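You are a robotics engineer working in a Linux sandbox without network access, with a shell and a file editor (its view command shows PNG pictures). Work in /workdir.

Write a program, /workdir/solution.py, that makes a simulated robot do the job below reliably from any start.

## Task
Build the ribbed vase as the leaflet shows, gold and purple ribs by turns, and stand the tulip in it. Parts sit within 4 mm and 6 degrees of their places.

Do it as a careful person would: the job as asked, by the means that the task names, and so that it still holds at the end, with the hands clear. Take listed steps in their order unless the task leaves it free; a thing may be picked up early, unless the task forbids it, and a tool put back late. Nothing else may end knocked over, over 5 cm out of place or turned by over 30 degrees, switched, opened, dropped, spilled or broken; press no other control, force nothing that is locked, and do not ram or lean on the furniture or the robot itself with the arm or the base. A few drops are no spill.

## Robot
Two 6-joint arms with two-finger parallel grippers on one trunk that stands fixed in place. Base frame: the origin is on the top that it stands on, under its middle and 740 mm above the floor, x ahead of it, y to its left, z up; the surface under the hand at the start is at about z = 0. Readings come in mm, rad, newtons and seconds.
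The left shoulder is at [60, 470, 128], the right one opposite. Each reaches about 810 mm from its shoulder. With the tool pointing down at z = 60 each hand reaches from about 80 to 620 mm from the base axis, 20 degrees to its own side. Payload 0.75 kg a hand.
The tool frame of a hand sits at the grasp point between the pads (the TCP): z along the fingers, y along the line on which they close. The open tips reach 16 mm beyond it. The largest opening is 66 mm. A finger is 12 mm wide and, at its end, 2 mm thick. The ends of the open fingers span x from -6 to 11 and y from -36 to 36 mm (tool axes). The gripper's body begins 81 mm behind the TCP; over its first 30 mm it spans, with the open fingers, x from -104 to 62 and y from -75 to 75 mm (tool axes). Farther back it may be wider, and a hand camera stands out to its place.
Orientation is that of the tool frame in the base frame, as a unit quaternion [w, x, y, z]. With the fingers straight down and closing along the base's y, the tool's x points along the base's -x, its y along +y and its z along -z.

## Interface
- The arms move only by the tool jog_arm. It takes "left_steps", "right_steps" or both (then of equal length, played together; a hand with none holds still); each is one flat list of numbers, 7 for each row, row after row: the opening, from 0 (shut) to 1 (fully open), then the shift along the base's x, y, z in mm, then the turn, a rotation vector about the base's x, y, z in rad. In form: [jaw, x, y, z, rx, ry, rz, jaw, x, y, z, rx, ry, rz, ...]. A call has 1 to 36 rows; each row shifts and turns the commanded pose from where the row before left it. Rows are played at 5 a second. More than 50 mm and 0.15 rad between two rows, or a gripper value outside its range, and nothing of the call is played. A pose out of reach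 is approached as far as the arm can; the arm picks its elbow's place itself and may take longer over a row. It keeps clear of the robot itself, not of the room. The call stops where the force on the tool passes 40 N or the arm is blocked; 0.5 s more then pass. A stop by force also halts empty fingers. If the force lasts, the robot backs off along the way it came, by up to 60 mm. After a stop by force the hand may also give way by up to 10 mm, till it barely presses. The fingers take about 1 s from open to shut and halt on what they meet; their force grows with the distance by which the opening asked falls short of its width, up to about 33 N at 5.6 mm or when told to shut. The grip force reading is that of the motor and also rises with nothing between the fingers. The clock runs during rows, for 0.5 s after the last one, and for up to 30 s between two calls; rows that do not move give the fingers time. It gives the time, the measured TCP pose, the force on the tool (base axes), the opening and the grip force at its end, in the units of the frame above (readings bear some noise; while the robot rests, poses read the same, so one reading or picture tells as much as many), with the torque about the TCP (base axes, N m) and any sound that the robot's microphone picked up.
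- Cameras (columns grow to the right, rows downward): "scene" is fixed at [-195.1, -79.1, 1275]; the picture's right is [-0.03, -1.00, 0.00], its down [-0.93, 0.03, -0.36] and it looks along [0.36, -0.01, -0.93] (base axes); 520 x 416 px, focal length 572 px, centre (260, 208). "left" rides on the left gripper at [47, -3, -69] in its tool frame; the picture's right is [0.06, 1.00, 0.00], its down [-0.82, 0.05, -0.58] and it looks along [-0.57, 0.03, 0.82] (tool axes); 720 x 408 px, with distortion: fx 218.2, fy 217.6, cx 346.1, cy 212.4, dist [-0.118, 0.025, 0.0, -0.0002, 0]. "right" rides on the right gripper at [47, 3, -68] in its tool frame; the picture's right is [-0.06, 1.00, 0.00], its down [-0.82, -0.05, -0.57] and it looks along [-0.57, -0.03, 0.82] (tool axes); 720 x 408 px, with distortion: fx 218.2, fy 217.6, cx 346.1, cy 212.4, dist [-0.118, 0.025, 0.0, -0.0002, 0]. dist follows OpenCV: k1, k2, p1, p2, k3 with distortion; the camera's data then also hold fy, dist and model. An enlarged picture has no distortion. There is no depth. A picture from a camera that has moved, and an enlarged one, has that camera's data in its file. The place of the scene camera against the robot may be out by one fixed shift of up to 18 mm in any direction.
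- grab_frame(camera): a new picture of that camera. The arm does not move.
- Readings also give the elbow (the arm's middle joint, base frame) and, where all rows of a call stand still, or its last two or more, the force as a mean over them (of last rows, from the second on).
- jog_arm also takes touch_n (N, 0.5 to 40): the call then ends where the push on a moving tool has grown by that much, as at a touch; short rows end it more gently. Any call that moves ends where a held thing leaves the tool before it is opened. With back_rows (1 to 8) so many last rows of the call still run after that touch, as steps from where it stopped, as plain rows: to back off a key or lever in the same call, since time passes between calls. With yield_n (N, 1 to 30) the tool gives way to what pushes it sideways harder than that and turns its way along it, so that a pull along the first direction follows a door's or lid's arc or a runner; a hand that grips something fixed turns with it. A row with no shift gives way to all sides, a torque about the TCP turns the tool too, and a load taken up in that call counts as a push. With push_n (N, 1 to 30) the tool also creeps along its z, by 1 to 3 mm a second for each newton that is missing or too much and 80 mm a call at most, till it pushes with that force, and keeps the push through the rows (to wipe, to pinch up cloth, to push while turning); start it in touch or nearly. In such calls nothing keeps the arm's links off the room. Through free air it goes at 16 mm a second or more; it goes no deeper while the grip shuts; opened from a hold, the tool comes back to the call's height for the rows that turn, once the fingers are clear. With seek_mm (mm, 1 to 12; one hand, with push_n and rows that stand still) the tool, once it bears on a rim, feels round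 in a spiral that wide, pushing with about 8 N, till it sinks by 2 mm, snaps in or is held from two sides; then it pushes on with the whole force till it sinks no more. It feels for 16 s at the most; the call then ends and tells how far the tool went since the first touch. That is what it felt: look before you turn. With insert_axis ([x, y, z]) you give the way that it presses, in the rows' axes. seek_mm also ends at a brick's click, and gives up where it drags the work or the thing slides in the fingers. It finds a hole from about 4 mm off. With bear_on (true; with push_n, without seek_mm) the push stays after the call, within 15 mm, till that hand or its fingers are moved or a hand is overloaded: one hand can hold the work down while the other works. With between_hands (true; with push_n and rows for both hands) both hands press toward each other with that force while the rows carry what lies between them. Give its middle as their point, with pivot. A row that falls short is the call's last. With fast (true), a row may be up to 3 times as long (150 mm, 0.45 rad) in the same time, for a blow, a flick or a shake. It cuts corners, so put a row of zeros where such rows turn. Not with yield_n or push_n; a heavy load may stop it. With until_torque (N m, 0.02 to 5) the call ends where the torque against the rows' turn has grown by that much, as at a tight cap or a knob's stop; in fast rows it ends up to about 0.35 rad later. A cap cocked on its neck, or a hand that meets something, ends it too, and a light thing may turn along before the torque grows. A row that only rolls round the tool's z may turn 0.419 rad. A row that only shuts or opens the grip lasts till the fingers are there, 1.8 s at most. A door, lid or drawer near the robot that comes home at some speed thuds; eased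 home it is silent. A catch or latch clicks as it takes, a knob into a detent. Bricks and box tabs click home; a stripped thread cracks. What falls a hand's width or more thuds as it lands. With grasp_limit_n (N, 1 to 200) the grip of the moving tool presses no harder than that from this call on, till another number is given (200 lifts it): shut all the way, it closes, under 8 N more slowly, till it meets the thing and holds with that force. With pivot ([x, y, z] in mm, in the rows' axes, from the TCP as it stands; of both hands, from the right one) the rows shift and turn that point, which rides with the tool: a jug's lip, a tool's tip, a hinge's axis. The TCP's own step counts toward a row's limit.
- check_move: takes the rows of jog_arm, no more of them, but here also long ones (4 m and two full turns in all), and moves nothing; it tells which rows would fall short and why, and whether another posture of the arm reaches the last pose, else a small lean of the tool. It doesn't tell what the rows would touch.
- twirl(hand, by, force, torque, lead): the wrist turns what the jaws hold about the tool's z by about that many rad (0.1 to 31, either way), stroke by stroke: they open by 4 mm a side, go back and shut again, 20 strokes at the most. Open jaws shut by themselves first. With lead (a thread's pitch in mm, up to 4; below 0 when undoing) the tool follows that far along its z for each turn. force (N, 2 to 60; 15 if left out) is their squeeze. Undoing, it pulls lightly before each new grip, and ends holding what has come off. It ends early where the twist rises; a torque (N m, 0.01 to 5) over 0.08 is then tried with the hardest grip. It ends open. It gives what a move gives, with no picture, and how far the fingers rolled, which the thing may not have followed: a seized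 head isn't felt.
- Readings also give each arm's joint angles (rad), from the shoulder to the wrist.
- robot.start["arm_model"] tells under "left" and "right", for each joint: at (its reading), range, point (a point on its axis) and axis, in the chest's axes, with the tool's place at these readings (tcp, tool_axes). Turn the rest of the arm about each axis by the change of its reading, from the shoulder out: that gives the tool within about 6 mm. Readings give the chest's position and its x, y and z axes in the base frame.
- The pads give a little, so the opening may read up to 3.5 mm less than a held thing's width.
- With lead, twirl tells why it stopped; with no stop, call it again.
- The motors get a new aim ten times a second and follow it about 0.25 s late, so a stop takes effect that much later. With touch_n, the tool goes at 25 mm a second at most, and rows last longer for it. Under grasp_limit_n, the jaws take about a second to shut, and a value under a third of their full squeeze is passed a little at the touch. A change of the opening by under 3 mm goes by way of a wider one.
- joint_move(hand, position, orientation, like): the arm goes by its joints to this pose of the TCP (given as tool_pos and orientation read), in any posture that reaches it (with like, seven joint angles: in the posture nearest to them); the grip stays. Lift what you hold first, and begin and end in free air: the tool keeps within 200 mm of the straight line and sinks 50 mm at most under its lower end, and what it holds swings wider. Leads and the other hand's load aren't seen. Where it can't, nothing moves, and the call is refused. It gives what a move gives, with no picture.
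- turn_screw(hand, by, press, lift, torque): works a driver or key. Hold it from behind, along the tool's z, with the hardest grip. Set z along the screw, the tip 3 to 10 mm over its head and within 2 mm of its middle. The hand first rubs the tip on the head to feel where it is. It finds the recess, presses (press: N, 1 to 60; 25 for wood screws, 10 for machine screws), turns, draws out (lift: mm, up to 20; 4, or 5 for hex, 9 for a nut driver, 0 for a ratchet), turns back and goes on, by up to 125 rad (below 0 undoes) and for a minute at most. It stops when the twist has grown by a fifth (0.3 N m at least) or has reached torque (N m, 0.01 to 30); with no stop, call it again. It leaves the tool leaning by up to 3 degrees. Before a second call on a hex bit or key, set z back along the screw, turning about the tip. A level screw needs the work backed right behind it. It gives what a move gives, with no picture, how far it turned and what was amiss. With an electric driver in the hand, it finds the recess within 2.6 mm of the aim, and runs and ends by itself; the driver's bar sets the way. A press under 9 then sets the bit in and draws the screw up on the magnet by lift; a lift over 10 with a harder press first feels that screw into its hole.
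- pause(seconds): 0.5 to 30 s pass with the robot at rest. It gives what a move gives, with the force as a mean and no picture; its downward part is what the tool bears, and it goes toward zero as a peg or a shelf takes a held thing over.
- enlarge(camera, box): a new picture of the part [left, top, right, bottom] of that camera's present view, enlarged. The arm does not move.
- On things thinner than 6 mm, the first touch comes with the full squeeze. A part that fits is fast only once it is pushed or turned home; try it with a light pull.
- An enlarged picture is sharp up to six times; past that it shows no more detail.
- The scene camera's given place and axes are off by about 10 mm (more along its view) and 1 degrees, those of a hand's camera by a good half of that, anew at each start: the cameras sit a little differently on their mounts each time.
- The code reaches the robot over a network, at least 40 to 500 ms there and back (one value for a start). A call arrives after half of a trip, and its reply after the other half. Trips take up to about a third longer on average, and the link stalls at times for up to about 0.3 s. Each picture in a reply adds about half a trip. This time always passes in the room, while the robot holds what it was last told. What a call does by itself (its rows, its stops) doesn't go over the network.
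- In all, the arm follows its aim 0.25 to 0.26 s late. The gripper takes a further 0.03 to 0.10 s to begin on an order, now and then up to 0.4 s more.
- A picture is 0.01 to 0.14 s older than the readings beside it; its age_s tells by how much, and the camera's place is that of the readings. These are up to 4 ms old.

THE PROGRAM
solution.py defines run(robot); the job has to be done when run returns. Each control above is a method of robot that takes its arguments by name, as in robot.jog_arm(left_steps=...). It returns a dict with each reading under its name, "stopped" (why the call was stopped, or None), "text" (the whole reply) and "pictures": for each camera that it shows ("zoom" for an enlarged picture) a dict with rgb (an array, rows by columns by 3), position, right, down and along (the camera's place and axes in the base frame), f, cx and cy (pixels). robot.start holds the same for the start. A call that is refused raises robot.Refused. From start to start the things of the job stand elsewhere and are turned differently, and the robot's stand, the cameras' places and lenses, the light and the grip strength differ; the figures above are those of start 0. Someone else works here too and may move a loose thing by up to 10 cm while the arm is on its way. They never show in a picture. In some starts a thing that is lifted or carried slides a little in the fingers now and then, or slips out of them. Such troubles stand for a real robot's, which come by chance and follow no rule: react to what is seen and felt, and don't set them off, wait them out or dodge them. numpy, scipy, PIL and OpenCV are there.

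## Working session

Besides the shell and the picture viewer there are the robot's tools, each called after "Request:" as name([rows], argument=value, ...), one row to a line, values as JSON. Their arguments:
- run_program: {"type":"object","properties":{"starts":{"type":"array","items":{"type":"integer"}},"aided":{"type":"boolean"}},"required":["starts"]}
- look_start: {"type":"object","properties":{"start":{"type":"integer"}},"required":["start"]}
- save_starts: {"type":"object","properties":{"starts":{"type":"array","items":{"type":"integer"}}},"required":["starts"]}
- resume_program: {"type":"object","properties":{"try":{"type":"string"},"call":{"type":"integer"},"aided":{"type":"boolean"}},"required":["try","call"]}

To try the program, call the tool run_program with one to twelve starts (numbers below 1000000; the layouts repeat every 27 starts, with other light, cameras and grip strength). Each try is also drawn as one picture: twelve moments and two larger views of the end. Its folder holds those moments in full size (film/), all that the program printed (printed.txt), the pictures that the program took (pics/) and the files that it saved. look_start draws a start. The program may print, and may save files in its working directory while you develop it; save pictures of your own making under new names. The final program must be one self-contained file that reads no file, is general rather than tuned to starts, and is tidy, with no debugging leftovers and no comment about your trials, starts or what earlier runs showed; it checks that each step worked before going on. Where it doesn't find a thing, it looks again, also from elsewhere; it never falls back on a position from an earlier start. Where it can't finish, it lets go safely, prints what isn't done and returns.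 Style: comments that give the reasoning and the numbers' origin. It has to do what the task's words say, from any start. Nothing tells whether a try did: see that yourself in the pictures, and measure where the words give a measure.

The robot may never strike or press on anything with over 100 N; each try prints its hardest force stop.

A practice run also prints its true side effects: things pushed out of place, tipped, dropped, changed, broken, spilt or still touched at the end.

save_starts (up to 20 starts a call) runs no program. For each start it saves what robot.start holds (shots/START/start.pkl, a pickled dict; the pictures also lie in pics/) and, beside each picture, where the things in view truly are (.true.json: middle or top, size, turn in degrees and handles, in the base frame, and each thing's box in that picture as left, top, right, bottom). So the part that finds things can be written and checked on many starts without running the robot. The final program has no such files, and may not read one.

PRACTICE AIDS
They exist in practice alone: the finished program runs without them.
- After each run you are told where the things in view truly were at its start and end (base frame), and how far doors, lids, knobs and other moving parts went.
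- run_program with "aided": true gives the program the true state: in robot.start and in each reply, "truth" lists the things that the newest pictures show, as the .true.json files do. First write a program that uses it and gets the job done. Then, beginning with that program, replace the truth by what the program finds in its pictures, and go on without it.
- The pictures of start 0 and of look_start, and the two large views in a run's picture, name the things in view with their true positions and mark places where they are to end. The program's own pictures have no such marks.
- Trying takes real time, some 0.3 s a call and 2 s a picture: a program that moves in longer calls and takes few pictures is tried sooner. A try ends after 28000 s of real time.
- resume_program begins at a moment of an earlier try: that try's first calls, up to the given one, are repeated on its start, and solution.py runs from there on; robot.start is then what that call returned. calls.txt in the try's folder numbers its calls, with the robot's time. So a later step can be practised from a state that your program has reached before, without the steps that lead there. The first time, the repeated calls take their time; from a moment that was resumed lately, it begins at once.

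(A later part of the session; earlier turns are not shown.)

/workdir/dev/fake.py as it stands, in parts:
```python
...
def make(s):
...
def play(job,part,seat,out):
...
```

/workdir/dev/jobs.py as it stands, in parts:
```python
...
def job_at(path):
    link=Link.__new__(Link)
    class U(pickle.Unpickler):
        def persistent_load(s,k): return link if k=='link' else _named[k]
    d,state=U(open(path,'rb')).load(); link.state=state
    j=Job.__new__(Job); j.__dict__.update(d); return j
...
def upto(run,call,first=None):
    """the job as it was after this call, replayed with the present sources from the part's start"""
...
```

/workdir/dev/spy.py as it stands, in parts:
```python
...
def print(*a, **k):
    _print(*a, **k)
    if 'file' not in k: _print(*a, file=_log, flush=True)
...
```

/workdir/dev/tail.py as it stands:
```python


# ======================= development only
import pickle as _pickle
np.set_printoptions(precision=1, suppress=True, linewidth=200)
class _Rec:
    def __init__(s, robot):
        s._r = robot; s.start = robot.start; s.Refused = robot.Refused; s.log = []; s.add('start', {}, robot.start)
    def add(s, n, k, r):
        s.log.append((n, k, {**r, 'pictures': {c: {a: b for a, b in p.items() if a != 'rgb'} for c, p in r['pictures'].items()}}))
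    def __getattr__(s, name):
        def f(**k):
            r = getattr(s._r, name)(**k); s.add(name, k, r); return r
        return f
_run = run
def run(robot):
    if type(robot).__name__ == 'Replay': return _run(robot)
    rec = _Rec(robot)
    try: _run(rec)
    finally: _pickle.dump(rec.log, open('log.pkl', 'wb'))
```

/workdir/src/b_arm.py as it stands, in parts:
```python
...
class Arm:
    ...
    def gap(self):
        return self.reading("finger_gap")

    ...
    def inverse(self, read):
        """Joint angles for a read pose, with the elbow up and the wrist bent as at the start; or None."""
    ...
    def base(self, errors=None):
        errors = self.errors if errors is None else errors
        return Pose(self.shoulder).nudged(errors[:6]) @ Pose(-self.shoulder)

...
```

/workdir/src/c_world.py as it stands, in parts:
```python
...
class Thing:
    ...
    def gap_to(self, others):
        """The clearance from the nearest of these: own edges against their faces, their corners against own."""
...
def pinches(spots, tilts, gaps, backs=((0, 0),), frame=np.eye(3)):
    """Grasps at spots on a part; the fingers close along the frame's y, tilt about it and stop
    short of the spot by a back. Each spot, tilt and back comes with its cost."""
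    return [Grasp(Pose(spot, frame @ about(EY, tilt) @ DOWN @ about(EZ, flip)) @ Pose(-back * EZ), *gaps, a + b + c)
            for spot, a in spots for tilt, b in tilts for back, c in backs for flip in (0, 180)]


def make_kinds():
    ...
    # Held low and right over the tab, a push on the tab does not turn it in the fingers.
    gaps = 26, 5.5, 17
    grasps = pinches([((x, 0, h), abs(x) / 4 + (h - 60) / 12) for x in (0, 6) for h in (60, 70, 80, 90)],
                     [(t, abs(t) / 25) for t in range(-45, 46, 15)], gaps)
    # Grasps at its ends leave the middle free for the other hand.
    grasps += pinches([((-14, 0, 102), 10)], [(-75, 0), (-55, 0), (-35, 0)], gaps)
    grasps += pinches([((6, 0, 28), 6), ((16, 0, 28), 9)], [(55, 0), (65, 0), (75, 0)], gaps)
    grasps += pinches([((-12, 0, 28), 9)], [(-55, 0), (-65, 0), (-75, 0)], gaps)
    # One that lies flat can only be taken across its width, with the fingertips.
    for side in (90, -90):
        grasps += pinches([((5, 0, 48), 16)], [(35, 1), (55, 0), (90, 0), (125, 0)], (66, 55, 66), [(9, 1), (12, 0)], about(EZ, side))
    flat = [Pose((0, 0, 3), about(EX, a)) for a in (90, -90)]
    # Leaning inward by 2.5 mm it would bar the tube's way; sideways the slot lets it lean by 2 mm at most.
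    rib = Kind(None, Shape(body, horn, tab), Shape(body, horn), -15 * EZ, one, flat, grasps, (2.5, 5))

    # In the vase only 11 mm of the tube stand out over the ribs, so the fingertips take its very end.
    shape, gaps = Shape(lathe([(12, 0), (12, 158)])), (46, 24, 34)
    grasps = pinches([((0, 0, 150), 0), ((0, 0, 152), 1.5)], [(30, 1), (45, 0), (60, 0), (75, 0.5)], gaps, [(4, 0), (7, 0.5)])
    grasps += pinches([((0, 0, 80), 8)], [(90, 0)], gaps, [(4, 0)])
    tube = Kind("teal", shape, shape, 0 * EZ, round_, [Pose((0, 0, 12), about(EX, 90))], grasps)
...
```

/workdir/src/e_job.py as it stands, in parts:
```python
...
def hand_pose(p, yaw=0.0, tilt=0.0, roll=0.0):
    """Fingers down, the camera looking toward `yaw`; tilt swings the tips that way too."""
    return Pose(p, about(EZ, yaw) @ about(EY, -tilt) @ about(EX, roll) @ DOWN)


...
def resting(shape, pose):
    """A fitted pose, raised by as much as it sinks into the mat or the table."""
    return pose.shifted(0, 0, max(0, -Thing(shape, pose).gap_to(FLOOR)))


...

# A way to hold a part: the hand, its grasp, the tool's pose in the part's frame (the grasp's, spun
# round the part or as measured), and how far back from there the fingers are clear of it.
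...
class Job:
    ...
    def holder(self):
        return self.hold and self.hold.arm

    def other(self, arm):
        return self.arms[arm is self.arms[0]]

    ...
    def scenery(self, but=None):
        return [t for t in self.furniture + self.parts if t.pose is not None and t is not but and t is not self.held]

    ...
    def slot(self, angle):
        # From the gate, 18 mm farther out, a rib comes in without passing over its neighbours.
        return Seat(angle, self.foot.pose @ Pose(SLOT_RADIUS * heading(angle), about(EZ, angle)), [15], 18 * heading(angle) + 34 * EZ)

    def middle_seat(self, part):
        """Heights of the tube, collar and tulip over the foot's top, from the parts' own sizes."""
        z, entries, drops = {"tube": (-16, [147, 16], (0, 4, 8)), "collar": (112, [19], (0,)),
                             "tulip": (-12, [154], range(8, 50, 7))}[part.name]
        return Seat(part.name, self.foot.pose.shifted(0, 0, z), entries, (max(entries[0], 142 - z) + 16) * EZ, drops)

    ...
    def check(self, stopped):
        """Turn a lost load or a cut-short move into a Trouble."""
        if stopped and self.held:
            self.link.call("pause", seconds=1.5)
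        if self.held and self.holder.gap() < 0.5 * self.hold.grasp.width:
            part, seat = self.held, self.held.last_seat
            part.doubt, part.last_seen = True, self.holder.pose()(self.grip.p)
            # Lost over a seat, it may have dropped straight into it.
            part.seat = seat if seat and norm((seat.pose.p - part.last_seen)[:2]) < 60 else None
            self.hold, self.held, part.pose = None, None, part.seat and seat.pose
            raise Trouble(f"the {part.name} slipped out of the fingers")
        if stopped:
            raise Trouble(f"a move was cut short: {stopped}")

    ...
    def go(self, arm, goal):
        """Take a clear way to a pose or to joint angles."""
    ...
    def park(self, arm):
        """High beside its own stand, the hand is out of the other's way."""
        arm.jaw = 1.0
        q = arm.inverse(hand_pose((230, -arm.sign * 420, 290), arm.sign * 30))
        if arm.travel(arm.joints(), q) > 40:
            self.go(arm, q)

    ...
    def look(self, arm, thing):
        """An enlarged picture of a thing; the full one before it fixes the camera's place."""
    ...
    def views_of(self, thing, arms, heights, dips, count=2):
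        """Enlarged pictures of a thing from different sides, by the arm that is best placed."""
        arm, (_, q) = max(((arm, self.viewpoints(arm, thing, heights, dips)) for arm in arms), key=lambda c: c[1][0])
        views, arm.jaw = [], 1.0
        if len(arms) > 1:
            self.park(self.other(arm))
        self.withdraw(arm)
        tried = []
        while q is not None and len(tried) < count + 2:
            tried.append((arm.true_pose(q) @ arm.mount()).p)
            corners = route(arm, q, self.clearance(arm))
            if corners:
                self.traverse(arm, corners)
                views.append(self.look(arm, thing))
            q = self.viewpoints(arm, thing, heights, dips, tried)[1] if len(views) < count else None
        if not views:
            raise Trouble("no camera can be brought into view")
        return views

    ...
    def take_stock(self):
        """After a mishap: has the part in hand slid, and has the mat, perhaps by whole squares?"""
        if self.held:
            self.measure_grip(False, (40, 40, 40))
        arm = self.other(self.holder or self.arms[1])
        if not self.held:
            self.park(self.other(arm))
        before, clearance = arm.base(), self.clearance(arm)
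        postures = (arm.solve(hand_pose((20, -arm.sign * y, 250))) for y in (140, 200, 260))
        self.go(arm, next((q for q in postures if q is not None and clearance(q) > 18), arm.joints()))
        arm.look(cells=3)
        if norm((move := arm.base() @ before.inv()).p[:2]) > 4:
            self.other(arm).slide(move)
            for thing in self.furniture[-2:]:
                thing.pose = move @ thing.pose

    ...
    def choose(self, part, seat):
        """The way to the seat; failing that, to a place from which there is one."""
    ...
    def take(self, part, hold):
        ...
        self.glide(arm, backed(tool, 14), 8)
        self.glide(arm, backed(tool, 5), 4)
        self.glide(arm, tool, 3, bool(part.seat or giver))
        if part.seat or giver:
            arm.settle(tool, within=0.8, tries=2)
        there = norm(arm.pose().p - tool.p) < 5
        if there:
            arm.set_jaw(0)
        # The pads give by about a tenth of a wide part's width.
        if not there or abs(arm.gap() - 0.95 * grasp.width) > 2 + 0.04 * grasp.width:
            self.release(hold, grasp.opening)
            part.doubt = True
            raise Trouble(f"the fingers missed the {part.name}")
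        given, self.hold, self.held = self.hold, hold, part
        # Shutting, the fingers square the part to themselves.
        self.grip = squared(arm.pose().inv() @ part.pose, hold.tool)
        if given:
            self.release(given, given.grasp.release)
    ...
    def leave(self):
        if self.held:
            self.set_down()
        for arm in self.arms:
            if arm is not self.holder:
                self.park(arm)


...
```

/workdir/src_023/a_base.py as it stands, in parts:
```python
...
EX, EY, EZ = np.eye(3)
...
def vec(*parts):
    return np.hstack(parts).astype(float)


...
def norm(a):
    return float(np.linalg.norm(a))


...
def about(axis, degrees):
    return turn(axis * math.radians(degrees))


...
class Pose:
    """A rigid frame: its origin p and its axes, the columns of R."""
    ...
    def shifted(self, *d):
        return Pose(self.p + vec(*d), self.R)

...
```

View /tmp/a.png

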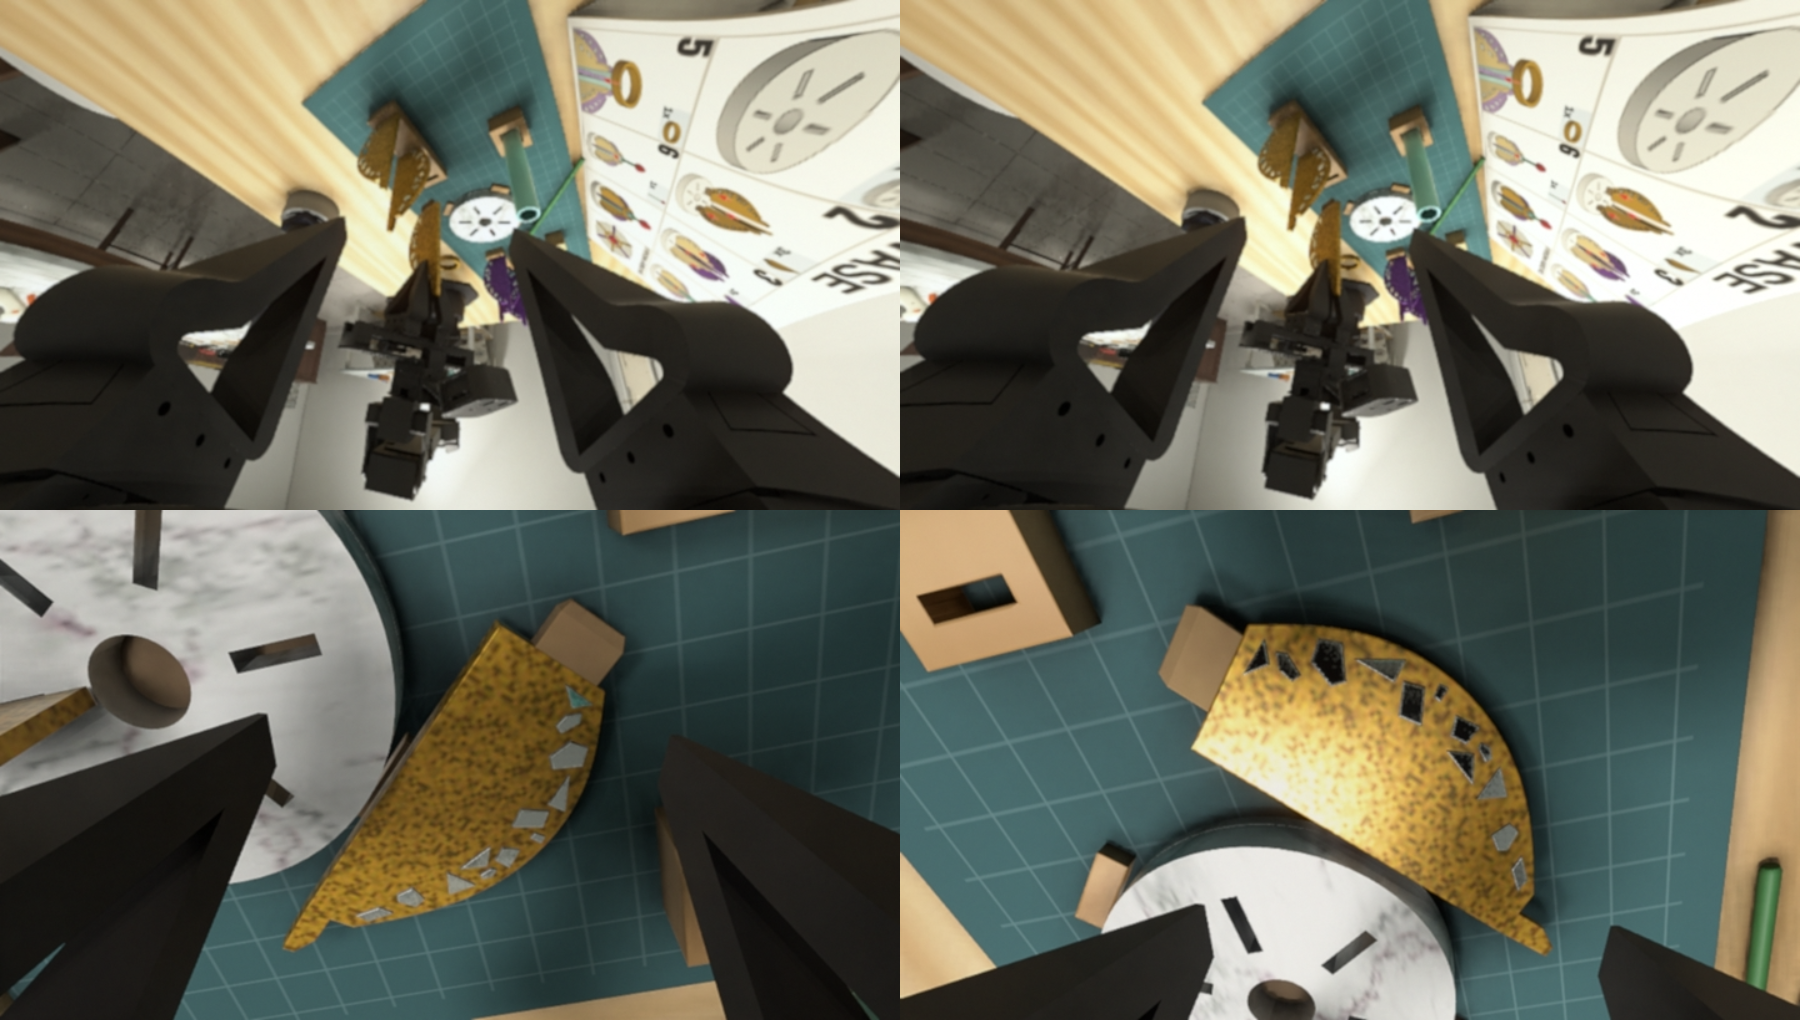

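```bash
cd /workdir && python3 dev/calls.py 024_start106 left 116 119 | cut -c1-160; python3 - <<'E'
def rep(a,b,n=1):
    global s
    assert s.count(a)==n,(a,s.count(a)); s=s.replace(a,b)
def between(a,b,new):
    global s
    i=s.index(a); j=s.index(b,i); s=s[:i]+new+s[j:]
p='src/e_job.py'; s=open(p).read()
rep("if self.held and self.holder.gap() < 0.5 * self.hold.grasp.width:","if self.held and not grips(self.hold):")
rep('''        # The pads give by about a tenth of a wide part's width.
        if not there or abs(arm.gap() - 0.95 * grasp.width) > 2 + 0.04 * grasp.width:''','''        # The pads give by up to 4 mm.
        if not (there and grips(hold) and -4.8 < arm.gap() - grasp.width < 2.5):''')
rep('''# A way to hold a part:''','''def grips(hold):
    return hold.arm.gap() > 0.3 * hold.grasp.width


# A way to hold a part:''')
rep('''        arm.jaw = 1.0
        q = arm.inverse(hand_pose((230''','''        arm.jaw = float(arm is not self.holder)
        q = arm.inverse(hand_pose((230''')
between('''        if not self.held:
            self.park(self.other(arm))
        before,''','''        if norm((move :=''','''        self.park(self.other(arm))
        before, arm.jaw = arm.base(), 1.0
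        for y, yaw in ((140, 0), (200, 50), (220, 0)):
            self.go(arm, hand_pose((20, -arm.sign * y, 240), arm.sign * yaw))
            if arm.look(cells=4).fixed:
                break
''')
rep('''            if arm is not self.holder:
                self.park(arm)
''','''            self.park(arm)
''')
open(p,'w').write(s)
p='src/c_world.py'; s=open(p).read()
rep('''    # One that lies flat can only be taken across its width, with the fingertips.
    for side in (90, -90):
        grasps += pinches([((5, 0, 48), 16)], [(35, 1), (55, 0), (90, 0), (125, 0)], (66, 55, 66), [(9, 1), (12, 0)], about(EZ, side))
''','''    # One that lies flat can only be taken across its width, with the fingertips: at its widest, or else nearer an end.
    for side, (spot, cost, gaps) in itertools.product((90, -90), (
            ((5, 0, 48), 16, (66, 55, 66)), ((0, 0, -7), 24, (36, 22, 34)), ((2.4, 0, 80), 32, (64, 49, 62)))):
        grasps += pinches([(spot, cost)], [(55, 0), (90, 0), (125, 0)], gaps, [(9, 1), (12, 0)], about(EZ, side))
''')
open(p,'w').write(s)
E
cat > dev/fallen.py <<'E'
# how often a part that lies at a random free place can be brought home
import sys; args=sys.argv[1:]; sys.argv=sys.argv[:1]; __name__='x'
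exec(open('/workdir/dev/fake.py').read()); Job.go=go
for seed in range(int(args[0]),int(args[1])):
    job,F=make(seed); job.stat=[]; job.tp=0; out=[]; t=time.time(); k=int(RNG.choice(list(map(int,args[2].split(',')))))
    angles=(270,30,150,90,330,210); seats=[job.slot(a) for a in angles]+[job.middle_seat(p) for p in job.parts[6:]]
    for p,s in list(zip(job.parts,seats))[:k]: p.pose,p.seat=s.pose,s
    part=job.parts[k]; part.seat=None
    while True:
        pose=Pose(R=about(EZ,RNG.uniform(0,360)))@part.kind.lying[RNG.integers(len(part.kind.lying))]
        c=vec(RNG.normal((0,0),(80,140)),0); pose=pose.shifted(c-pose(part.shape.centre)*[1,1,0]); pose=resting(part.shape,pose.shifted(0,0,-0.3))
        if Thing(part.shape,pose).gap_to(job.scenery(part))>0.5: break
    part.pose=pose
    for a in job.arms: a.q=a.inverse(hand_pose((230,-a.sign*420,290),a.sign*30))
    try: play(job,part,seats[k],out)
    except Trouble as e: out.append('!!! '+str(e))
    print(seed,F[:2],k,c[:2].round(),' '.join(out),'t %.0f'%(time.time()-t),flush=True)
E
cat > /tmp/t1.py <<'E'
exec(open('/workdir/dev/jobs.py').read())
j=job_at('/workdir/runs/024_start106/job102.pkl'); part=j.parts[1]
import re
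_m=Job.measure
j=upto('024_start106',130); t=time.time()
p=j.choose(j.part,j.seat_for()); print(p.score,p.seat.name,p.hold.arm.side,p.hold.grasp.tool.p,time.time()-t)
E
export OMP_NUM_THREADS=1; python3 /tmp/t1.py 2>&1 | tail -4; (timeout 500 python3 dev/fallen.py 0 20 0,1,2,3,4,5 > /tmp/o1.txt 2>&1 & timeout 500 python3 dev/fallen.py 20 40 0,1,2,3,4,5 > /tmp/o2.txt 2>&1; wait); cat /tmp/o1.txt /tmp/o2.txt | cut -c1-200
```

```text
116 343 jog_ n16 d[ 35.4 -62.8  95. ] p[225.7  80.3 214.5] F[-3.1  1.3 -0.7] g5.9
117 345 jog_ n2 d[0. 0. 0.] p[225.8  80.3 214.5] F[-3.   1.8 -1.2] g15.7 heard=thud
118 346 jog_ n2 d[0. 0. 0.] p[225.8  80.4 214.5] F[ 0.2 -1.4  1.5] g0.0
119 350 jog_ n13 d[ 41.3 -98.3 -84. ] p[266.2 -17.  126.1] F[ 2.7 -3.6  1.6] g0.0
replay ended: 116 wants grab_frame
-2.219049643072431 30 left [ 0.  0. 60.] 0.029636144638061523
0 [ 265. -100.] 1 [-103.   55.] l>air(-23 h48t90 room16) r>30(-3 h70t0) t 13
1 [315. -50.] 4 [-10. 296.] l>air(-24 h-7t90 room27) r>330(-3 h60t30) v-11 t 18
2 [215. -50.] 5 [ 165. -229.] !!! no grasp brings the purple rib 3 to its place t 0
3 [215.   0.] 0 [-137.  235.] l>air(-3 h-7t90 room37) r>270(-2 h60t0) v-10 t 10
4 [ 265. -100.] 3 [ 64. 340.] l>air(-12 h-7t90 room40) r>90(-10 h90t0) v-9 v-9 t 10
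5 [ 215. -100.] 2 [-131.  -36.] r>air(-4 h-7t90 room30) l>150(-3 h60t15) t 15
6 [ 265. -100.] 0 [-69. 280.] l>air(-23 h-7t90 room37) r>270(-2 h60t0) v-10 v-11 t 12
7 [ 265. -100.] 2 [-201.  -75.] r>air(-11 h-7t90 room30) l>150(-3 h60t15) t 16
8 [215. -50.] 5 [ 23. 271.] l>air(-24 h-7t90 room30) r>210(-3 h60t30) v-11 t 17
9 [ 215. -100.] 0 [-129. -105.] r>air(-5 h-7t90 room30) l>270(-3 h60t-30) t 14
10 [ 265. -100.] 1 [-166.  -42.] r>air(-3 h-7t90 room37) l>rack 135(-2 h60t0) r>30(-3 h60t0) t 59
11 [215. -50.] 5 [  84. -123.] r>air(-22 h48t90 room16) l>air(-11 h70t0 room13) v-10 r>210(-12 h28t75) v-9 t 104
12 [ 265. -100.] 1 [-154.  -49.] r>30(-61 h80t90) t 15
13 [215. -50.] 3 [-129.  152.] r>air(-42 h80t90 room9) l>90(-13 h90t0) v-11 v-11 t 23
14 [ 265. -100.] 2 [-98. 125.] l>air(-21 h-7t90 room35) r>150(-2 h60t0) v-9 t 14
15 [215. -50.] 4 [ 72. 228.] l>air(-34 h80t90 room8) v-10 r>330(-9 h90t15) v-10 t 17
16 [ 215. -100.] 1 [ 121. -303.] r>air(-21 h-7t90 room30) l>30(-19 h60t45) t 9
17 [ 265. -100.] 1 [-183.  284.] l>air(-10 h48t90 room16) r>30(-3 h70t0) t 12
18 [315. -50.] 0 [-113.  -73.] r>air(-5 h-7t90 room30) l>270(-3 h60t-30) t 12
19 [ 265. -100.] 3 [88. 77.] !!! no grasp brings the purple rib 1 to its place t 0
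20 [ 265. -100.] 2 [-157.    8.] r>air(-11 h48t90 room16) l>150(-4 h70t15) t 25
21 [ 215. -100.] 5 [81. 72.] !!! no grasp brings the purple rib 3 to its place t 0
22 [ 265. -100.] 2 [ 114. -325.] r>air(-4 h-7t90 room30) l>150(-3 h60t15) t 13
23 [215. -50.] 1 [ 78. 317.] l>air(-23 h48t90 room16) r>30(-3 h70t0) t 14
24 [215. -50.] 2 [157.  80.] l>air(-23 h48t90 room16) r>150(-3 h70t0) t 40
25 [215. -50.] 3 [-158. -194.] r>air(-5 h-7t90 room30) l>90(-3 h60t30) v-10 v-11 t 20
26 [ 265. -100.] 0 [ 72. 434.] l>air(-10 h48t90 room16) r>270(-3 h70t0) v-10 v-10 t 15
27 [ 265. -100.] 0 [ 69. 243.] l>air(-23 h48t90 room14) r>270(-3 h70t0) v-10 v-10 t 21
28 [315. -50.] 2 [-84. 272.] l>air(-23 h-7t90 room35) r>150(-2 h60t0) v-9 t 10
29 [215. -50.] 3 [-135.  307.] l>air(-28 h-7t90 room40) r>90(-23 h90t0) v-9 v-10 REPLAN r>rack -135(-6 h90t0) v-11 r>air(-12 h28t-55 room15) l>90(-4 h80t30) v-10 v-11 t 97
30 [215.   0.] 0 [-103. -220.] r>air(-6 h-7t90 room30) l>270(-3 h60t-15) t 24
31 [ 265. -100.] 3 [-102.  -49.] r>air(-24 h-7t90 room27) l>90(-3 h60t30) v-9 t 13
32 [ 215. -100.] 3 [-62. 329.] l>air(-8 h-7t90 room38) r>90(-7 h70t15) v-10 v-10 t 15
33 [ 265. -100.] 1 [-113.    2.] r>30(-62 h80t90) t 7
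34 [ 265. -100.] 5 [-208.  -41.] r>air(-10 h48t90 room16) l>air(-11 h70t0 room13) v-10 v-9 r>210(-12 h28t75) v-9 t 78
```

```bash
cd /workdir && ls && wc -l src/*.py && cat dev/build.sh && cat src/a_base.py
```

```text
__pycache__
dev
pics
runs
shots
solution.py
src
src_023
start0
  295 src/a_base.py
  325 src/b_arm.py
  268 src/c_world.py
  161 src/d_see.py
  734 src/e_job.py
 1783 total
#!/bin/bash
# usage: dev/build.sh [extra files...]   (always appends the logging tail)
cd /workdir; cat src/[a-e]_*.py "$@" dev/tail.py > solution.py; python3 -m py_compile solution.py && wc -l solution.py
"""Build the ribbed vase and stand the tulip in it."""
import copy
import functools
import itertools
import math
from collections import Counter, namedtuple

import cv2
import numpy as np
from scipy import ndimage as ndi
from scipy.sparse.csgraph import dijkstra
from scipy.spatial import ConvexHull
from scipy.spatial.transform import Rotation

BOARD_Z = 8.0
BOARD_BOX = (-115.0, 165.0, -320.0, 320.0)
PITCH = 20.0
GRID_ORIGIN = np.array([5.0, 0.0])
FOOT_R, FOOT_TOP = 64.0, 30.0
EX, EY, EZ = np.eye(3)
DOWN = np.diag([-1.0, 1.0, -1.0])


class Trouble(Exception):
    """A step that cannot be finished."""


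# ---------------------------------------------------------------- geometry

def vec(*parts):
    return np.hstack(parts).astype(float)


def unit(a):
    return a / np.maximum(np.linalg.norm(a, axis=-1, keepdims=True), 1e-12)


def norm(a):
    return float(np.linalg.norm(a))


def turn(w):
    return cv2.Rodrigues(np.asarray(w, float))[0]


def rotvec(R):
    return Rotation.from_matrix(R).as_rotvec()


def about(axis, degrees):
    return turn(axis * math.radians(degrees))


def heading(degrees):
    return vec(math.cos(math.radians(degrees)), math.sin(math.radians(degrees)), 0)


def wrap(angle, period=2 * math.pi):
    return (angle + period / 2) % period - period / 2


def ramp(value, zero, one):
    return np.clip((value - zero) / (one - zero), 0, 1)


class Pose:
    """A rigid frame: its origin p and its axes, the columns of R."""

    def __init__(self, p=(0, 0, 0), R=np.eye(3)):
        self.p, self.R = np.array(p, float), np.array(R, float)

    def __matmul__(self, other):
        return Pose(self.p + self.R @ other.p, self.R @ other.R)

    def __call__(self, points):
        return np.asarray(points, float) @ self.R.T + self.p

    def inv(self):
        return Pose(-self.R.T @ self.p, self.R.T)

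    def shifted(self, *d):
        return Pose(self.p + vec(*d), self.R)

    def nudged(self, step):
        """Shifted by step[:3] and turned about its own origin by step[3:]."""
        return Pose(self.p + step[:3], turn(step[3:]) @ self.R)

    def to(self, other):
        """The step that nudges this frame onto the other."""
        return vec(other.p - self.p, rotvec(other.R @ self.R.T))


# ----------------------------------------------------------------- cameras

class View:
    """A picture, its lens, and the pose from which it was taken."""

    def __init__(self, pic):
        self.rgb = np.asarray(pic["rgb"])
        self.size = np.array(self.rgb.shape[1::-1])
        self.f = vec(pic["f"], pic.get("fy", pic["f"]))
        # The given centre counts from the pixels' edges, arrays from their middles.
        self.centre = vec(pic["cx"], pic["cy"]) - 0.5
        self.dist = np.zeros(4) if pic.get("dist") is None else np.array(pic["dist"])[:4]
        u, _, vt = np.linalg.svd(np.array([pic["right"], pic["down"], pic["along"]], float).T)
        self.read = Pose(pic["position"], u @ vt)
        self.pose = self.read
        self.tool = None

    def _distort(self, xy):
        k1, k2, p1, p2 = self.dist
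        x, y = xy[..., 0], xy[..., 1]
        r2 = x * x + y * y
        gain = 1 + k1 * r2 + k2 * r2 * r2
        return np.stack([x * gain + 2 * p1 * x * y + p2 * (r2 + 2 * x * x),
                         y * gain + 2 * p2 * x * y + p1 * (r2 + 2 * y * y)], -1)

    def pixels(self, points, pose=None):
        c = (pose or self.pose).inv()(points)
        return self._distort(c[..., :2] / np.maximum(c[..., 2:], 1.0)) * self.f + self.centre

    def sights(self, uv):
        """Unit lines of sight through these pixels, in the camera's own axes."""
        seen = (np.asarray(uv, float) - self.centre) / self.f
        xy = seen.copy()
        for _ in range(12):
            xy += 0.8 * (seen - self._distort(xy))
        return unit(np.concatenate([xy, np.ones_like(xy[..., :1])], -1))

    def rays(self, uv):
        return self.sights(uv) @ self.pose.R.T

    def on_level(self, uv, z):
        rays = self.rays(uv)
        return self.pose.p + rays * ((z - self.pose.p[2]) / np.minimum(rays[..., 2:], -1e-3))

    def shows(self, uv, margin=2):
        return np.all((uv >= margin) & (uv <= self.size - 1 - margin), -1)

    def log_colours(self, blur):
        """Logarithms turn the light's strength and cast into mere offsets."""
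        return np.log(cv2.GaussianBlur(self.rgb.astype(np.float32), (0, 0), blur) + 6)


def sample(image, uv):
    """Bilinear values of an image at pixel places of any shape."""
    flat = np.clip(uv.reshape(-1, 2), -1e4, 1e4)[:, ::-1].T
    if image.ndim == 2:
        return ndi.map_coordinates(image, flat, order=1, mode="nearest").reshape(uv.shape[:-1])
    return np.stack([sample(image[..., c], uv) for c in range(image.shape[2])], -1)


# ------------------------------------------- the camera's place over the mat

def mat_mask(view):
    """The pixels that have the mat's teal, judged against this picture's own teal."""
    g = view.log_colours(1.0)
    green, blue, light = g[..., 1] - g[..., 0], g[..., 2] - g[..., 1], g.mean(2)
    seed = (green > 0.12) & (abs(blue) < 0.3) & (light > 3.1) & (light < 5.0)
    if seed.sum() < 300:
        return np.zeros(seed.shape, bool)
    green0 = np.percentile(green[seed], 65)
    seed &= green > 0.7 * green0
    blue0, light0 = np.median(blue[seed]), np.median(light[seed])
    return ((green > 0.55 * green0) & (abs(blue - blue0) < 0.14)
            & (light > light0 - 0.9) & (light < light0 + 0.6))


def grid_points(view, mat, sigma):
    """Points on the mat's pale lines: pixel places, directions and weights."""
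    g = np.log(view.rgb.astype(np.float32).mean(2) + 6)
    gx, gy, xx, xy, yy = (ndi.gaussian_filter(g, sigma, order=o)
                          for o in ((0, 1), (1, 0), (0, 2), (1, 1), (2, 0)))
    spread = np.hypot((xx - yy) / 2, xy)
    across, along = (xx + yy) / 2 - spread, (xx + yy) / 2 + spread
    angle = 0.5 * np.arctan2(-2 * xy, yy - xx)
    nx, ny = np.cos(angle), np.sin(angle)
    crest = -(gx * nx + gy * ny) / np.minimum(across, -1e-9)
    dx, dy, strength = crest * nx, crest * ny, -across * sigma ** 2
    ok = (ndi.binary_erosion(mat, iterations=int(2 * sigma + 0.5)) & (abs(dx) <= 0.5) & (abs(dy) <= 0.5)
          & (abs(along) < 0.5 * abs(across)) & (strength > 0.006))
    # Grain makes crests too, but only a line's neighbours share its direction.
    w = np.where(ok, strength, 0)
    c2, s2, total = (ndi.gaussian_filter(w * k, 2 * sigma) for k in (np.cos(2 * angle), np.sin(2 * angle), 1))
    smooth = 0.5 * np.arctan2(s2, c2)
    ok &= (np.hypot(c2, s2) > 0.6 * total) & (np.cos(2 * (smooth - angle)) > 0.6)
    rows, cols = np.nonzero(ok)
    best = np.argsort(-strength[ok])[:5000]
    uv = np.stack([cols + dx[ok], rows + dy[ok]], 1)[best]
    tangent = np.stack([-np.sin(smooth[ok]), np.cos(smooth[ok])], 1)[best]
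    weight = strength[ok][best]
    return uv, tangent, np.minimum(weight / np.percentile(weight, 70), 1) if len(weight) else weight


def square_to_grid(R, sights, normals, weight):
    """Turn the camera till the lines run along the board's axes, wherever they lie.

    Gives the new axes, which coordinate each point's line fixes, and which points agree."""
    index = np.arange(len(sights))
    for width in (0.2, 0.15, 0.1, 0.07, 0.05, 0.04, 0.04):
        n = normals @ R.T
        scale = np.sqrt(np.maximum(1 - (sights @ R.T)[:, :2] ** 2, 0.05))
        axis = np.argmin(abs(n[:, :2] / scale), 1)
        miss = (n[:, :2] / scale)[index, axis]
        J = np.cross(n, np.eye(3)[axis]) / scale[index, axis][:, None]
        Jw = J.T * (weight / (1 + (miss / width) ** 2) ** 2)
        R = turn(-np.linalg.solve(Jw @ J + 0.3 * np.eye(3), Jw @ miss)) @ R
    return R, 1 - axis, (abs(miss) < 0.2) & ((sights @ R.T)[:, 2] < -0.25)


def fit_grid(pose, sights, coord, weight, apart, focal):
    """Pull the points onto their nearest lines, on a patch that grows from one spot."""
    index = np.arange(len(sights))
    for width, reach in ((2, 50), (1.5, 60), (1.5, 80), (1, 110), (1, 150), (1, 220),
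                         (1, 400), (0.7, 2000), (0.5, 2000), (0.5, 2000)):
        rays = sights @ pose.R.T
        length = (pose.p[2] - BOARD_Z) / np.maximum(-rays[:, 2], 0.05)
        off = wrap(pose.p[coord] + rays[index, coord] * length - GRID_ORIGIN[coord], PITCH)
        slope = np.eye(3)[coord]
        slope[:, 2] = rays[index, coord] / np.maximum(-rays[:, 2], 0.05)
        per_mm = focal / (length * np.linalg.norm(slope, axis=1))
        miss = off * per_mm
        J = np.hstack([slope, np.cross(rays * length[:, None], slope)]) * per_mm[:, None]
        Jw = J.T * (weight / (1 + (miss / width) ** 2) ** 2 * (PITCH * per_mm > 4) * (apart < reach))
        info = Jw @ J
        pose = pose.nudged(-np.linalg.solve(info + np.diag([1e-2] * 3 + [3e3] * 3), Jw @ miss))
    return float(weight @ (abs(miss) < 0.5) / weight.sum()), pose, info


def misplaced_teal(view, mat, pose, shifts):
    """For each shift of the camera, the share of teal that would lie where no mat can show."""
    rows, cols = np.nonzero(ndi.binary_erosion(mat, iterations=2)[::3, ::3])
    step = max(1, len(rows) // 2500)
    rays = view.sights(3.0 * np.stack([cols, rows], 1)[::step]) @ pose.R.T
    rays = rays[rays[:, 2] < -0.15]
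    eye = (pose.p + shifts)[:, None]
    low, high = (eye[..., :2] + rays[:, :2] * ((z - eye[..., 2:]) / rays[:, 2:]) for z in (BOARD_Z, FOOT_TOP))
    x, y = low[..., 0], low[..., 1]
    x0, x1, y0, y1 = BOARD_BOX
    wrong = (x < x0 - 2) | (x > x1 + 2) | (y < y0 - 2) | (y > y1 + 2)
    wrong |= (abs(x + 30) < 17) & (abs(abs(y) - 190) < 66)
    wrong |= ((abs(x - 100) < 18) & (abs(y - 150) < 18)) | ((abs(x - 100) < 15) & (abs(y + 140) < 15))
    wrong |= np.minimum(np.hypot(x, y), np.linalg.norm(high, axis=-1)) < FOOT_R - 2
    return wrong.mean(1)


def locate_camera(view, guess, cells):
    """The camera's true pose over the mat and that pose's covariance, or None.

    The grid gives the pose but for whole squares; `cells` is how many squares the guess
    may be out, which the outlines of the mat and of the things on it then settle."""
    mat = mat_mask(view)
    height = guess.p[2] - BOARD_Z
    sigma = float(np.clip(0.4 * view.f[0] / max(height, 50), 1, 3))
    uv, tangent, weight = grid_points(view, mat, sigma)
    if len(uv) < 150:
        return None
    sights = view.sights(uv)
    R, coord, keep = square_to_grid(guess.R, sights, unit(np.cross(sights, view.sights(uv + tangent))), weight)
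    if min((keep & (coord == 0)).sum(), (keep & (coord == 1)).sum()) < 50:
        return None
    sights, coord, weight = sights[keep], coord[keep], weight[keep]
    rays = sights @ R.T
    flat = rays[:, :2] / -rays[:, 2:]
    own = flat[np.arange(len(flat)), coord]
    spots = flat[::max(1, len(flat) // 40)]
    near = np.exp(-((spots[:, None] - flat) ** 2).sum(2) * (height / 70) ** 2) * weight * rays[:, 2] ** 2
    order = np.argsort(-np.minimum(near[:, coord == 0].sum(1), near[:, coord == 1].sum(1)))
    best = (0.0, None, None)
    for spot in order[:25:5]:
        # Round one spot, the lines' spacing gives the height and their phase the place.
        heights = height + np.arange(-30.0, 31.0)
        waves = np.exp(2j * np.pi / PITCH * np.outer(heights, own)) * near[spot]
        sums = np.stack([waves[:, coord == k].sum(1) for k in (0, 1)], 1)
        k = np.argmax(abs(sums).sum(1))
        xy = guess.p[:2] + wrap(GRID_ORIGIN - np.angle(sums[k]) * PITCH / (2 * np.pi) - guess.p[:2], PITCH)
        apart = np.linalg.norm(flat - spots[spot], axis=1) * height
        fit = fit_grid(Pose(vec(xy, heights[k] + BOARD_Z), R), sights, coord, weight, apart, view.f[0] / sigma)
        best = max(best, fit, key=lambda f: f[0])
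        if best[0] > 0.85:
            break
    share, pose, info = best
    if share < 0.75:
        return None
    pose = pose.shifted(np.round((guess.p - pose.p)[:2] / PITCH) * PITCH, 0)
    if cells:
        span = range(-cells, cells + 1)
        shifts = PITCH * np.array([(i, j, 0) for i in span for j in span])
        wrong = misplaced_teal(view, mat, pose, shifts)
        first, second = np.argsort(wrong)[:2]
        if wrong[second] - wrong[first] < 0.008:
            return None
        pose = pose.shifted(shifts[first])
    # Neighbouring points share their errors, so each counts as good to 0.6 px only.
    return pose, 0.36 * np.linalg.inv(info + 1e-6 * np.eye(6))
```

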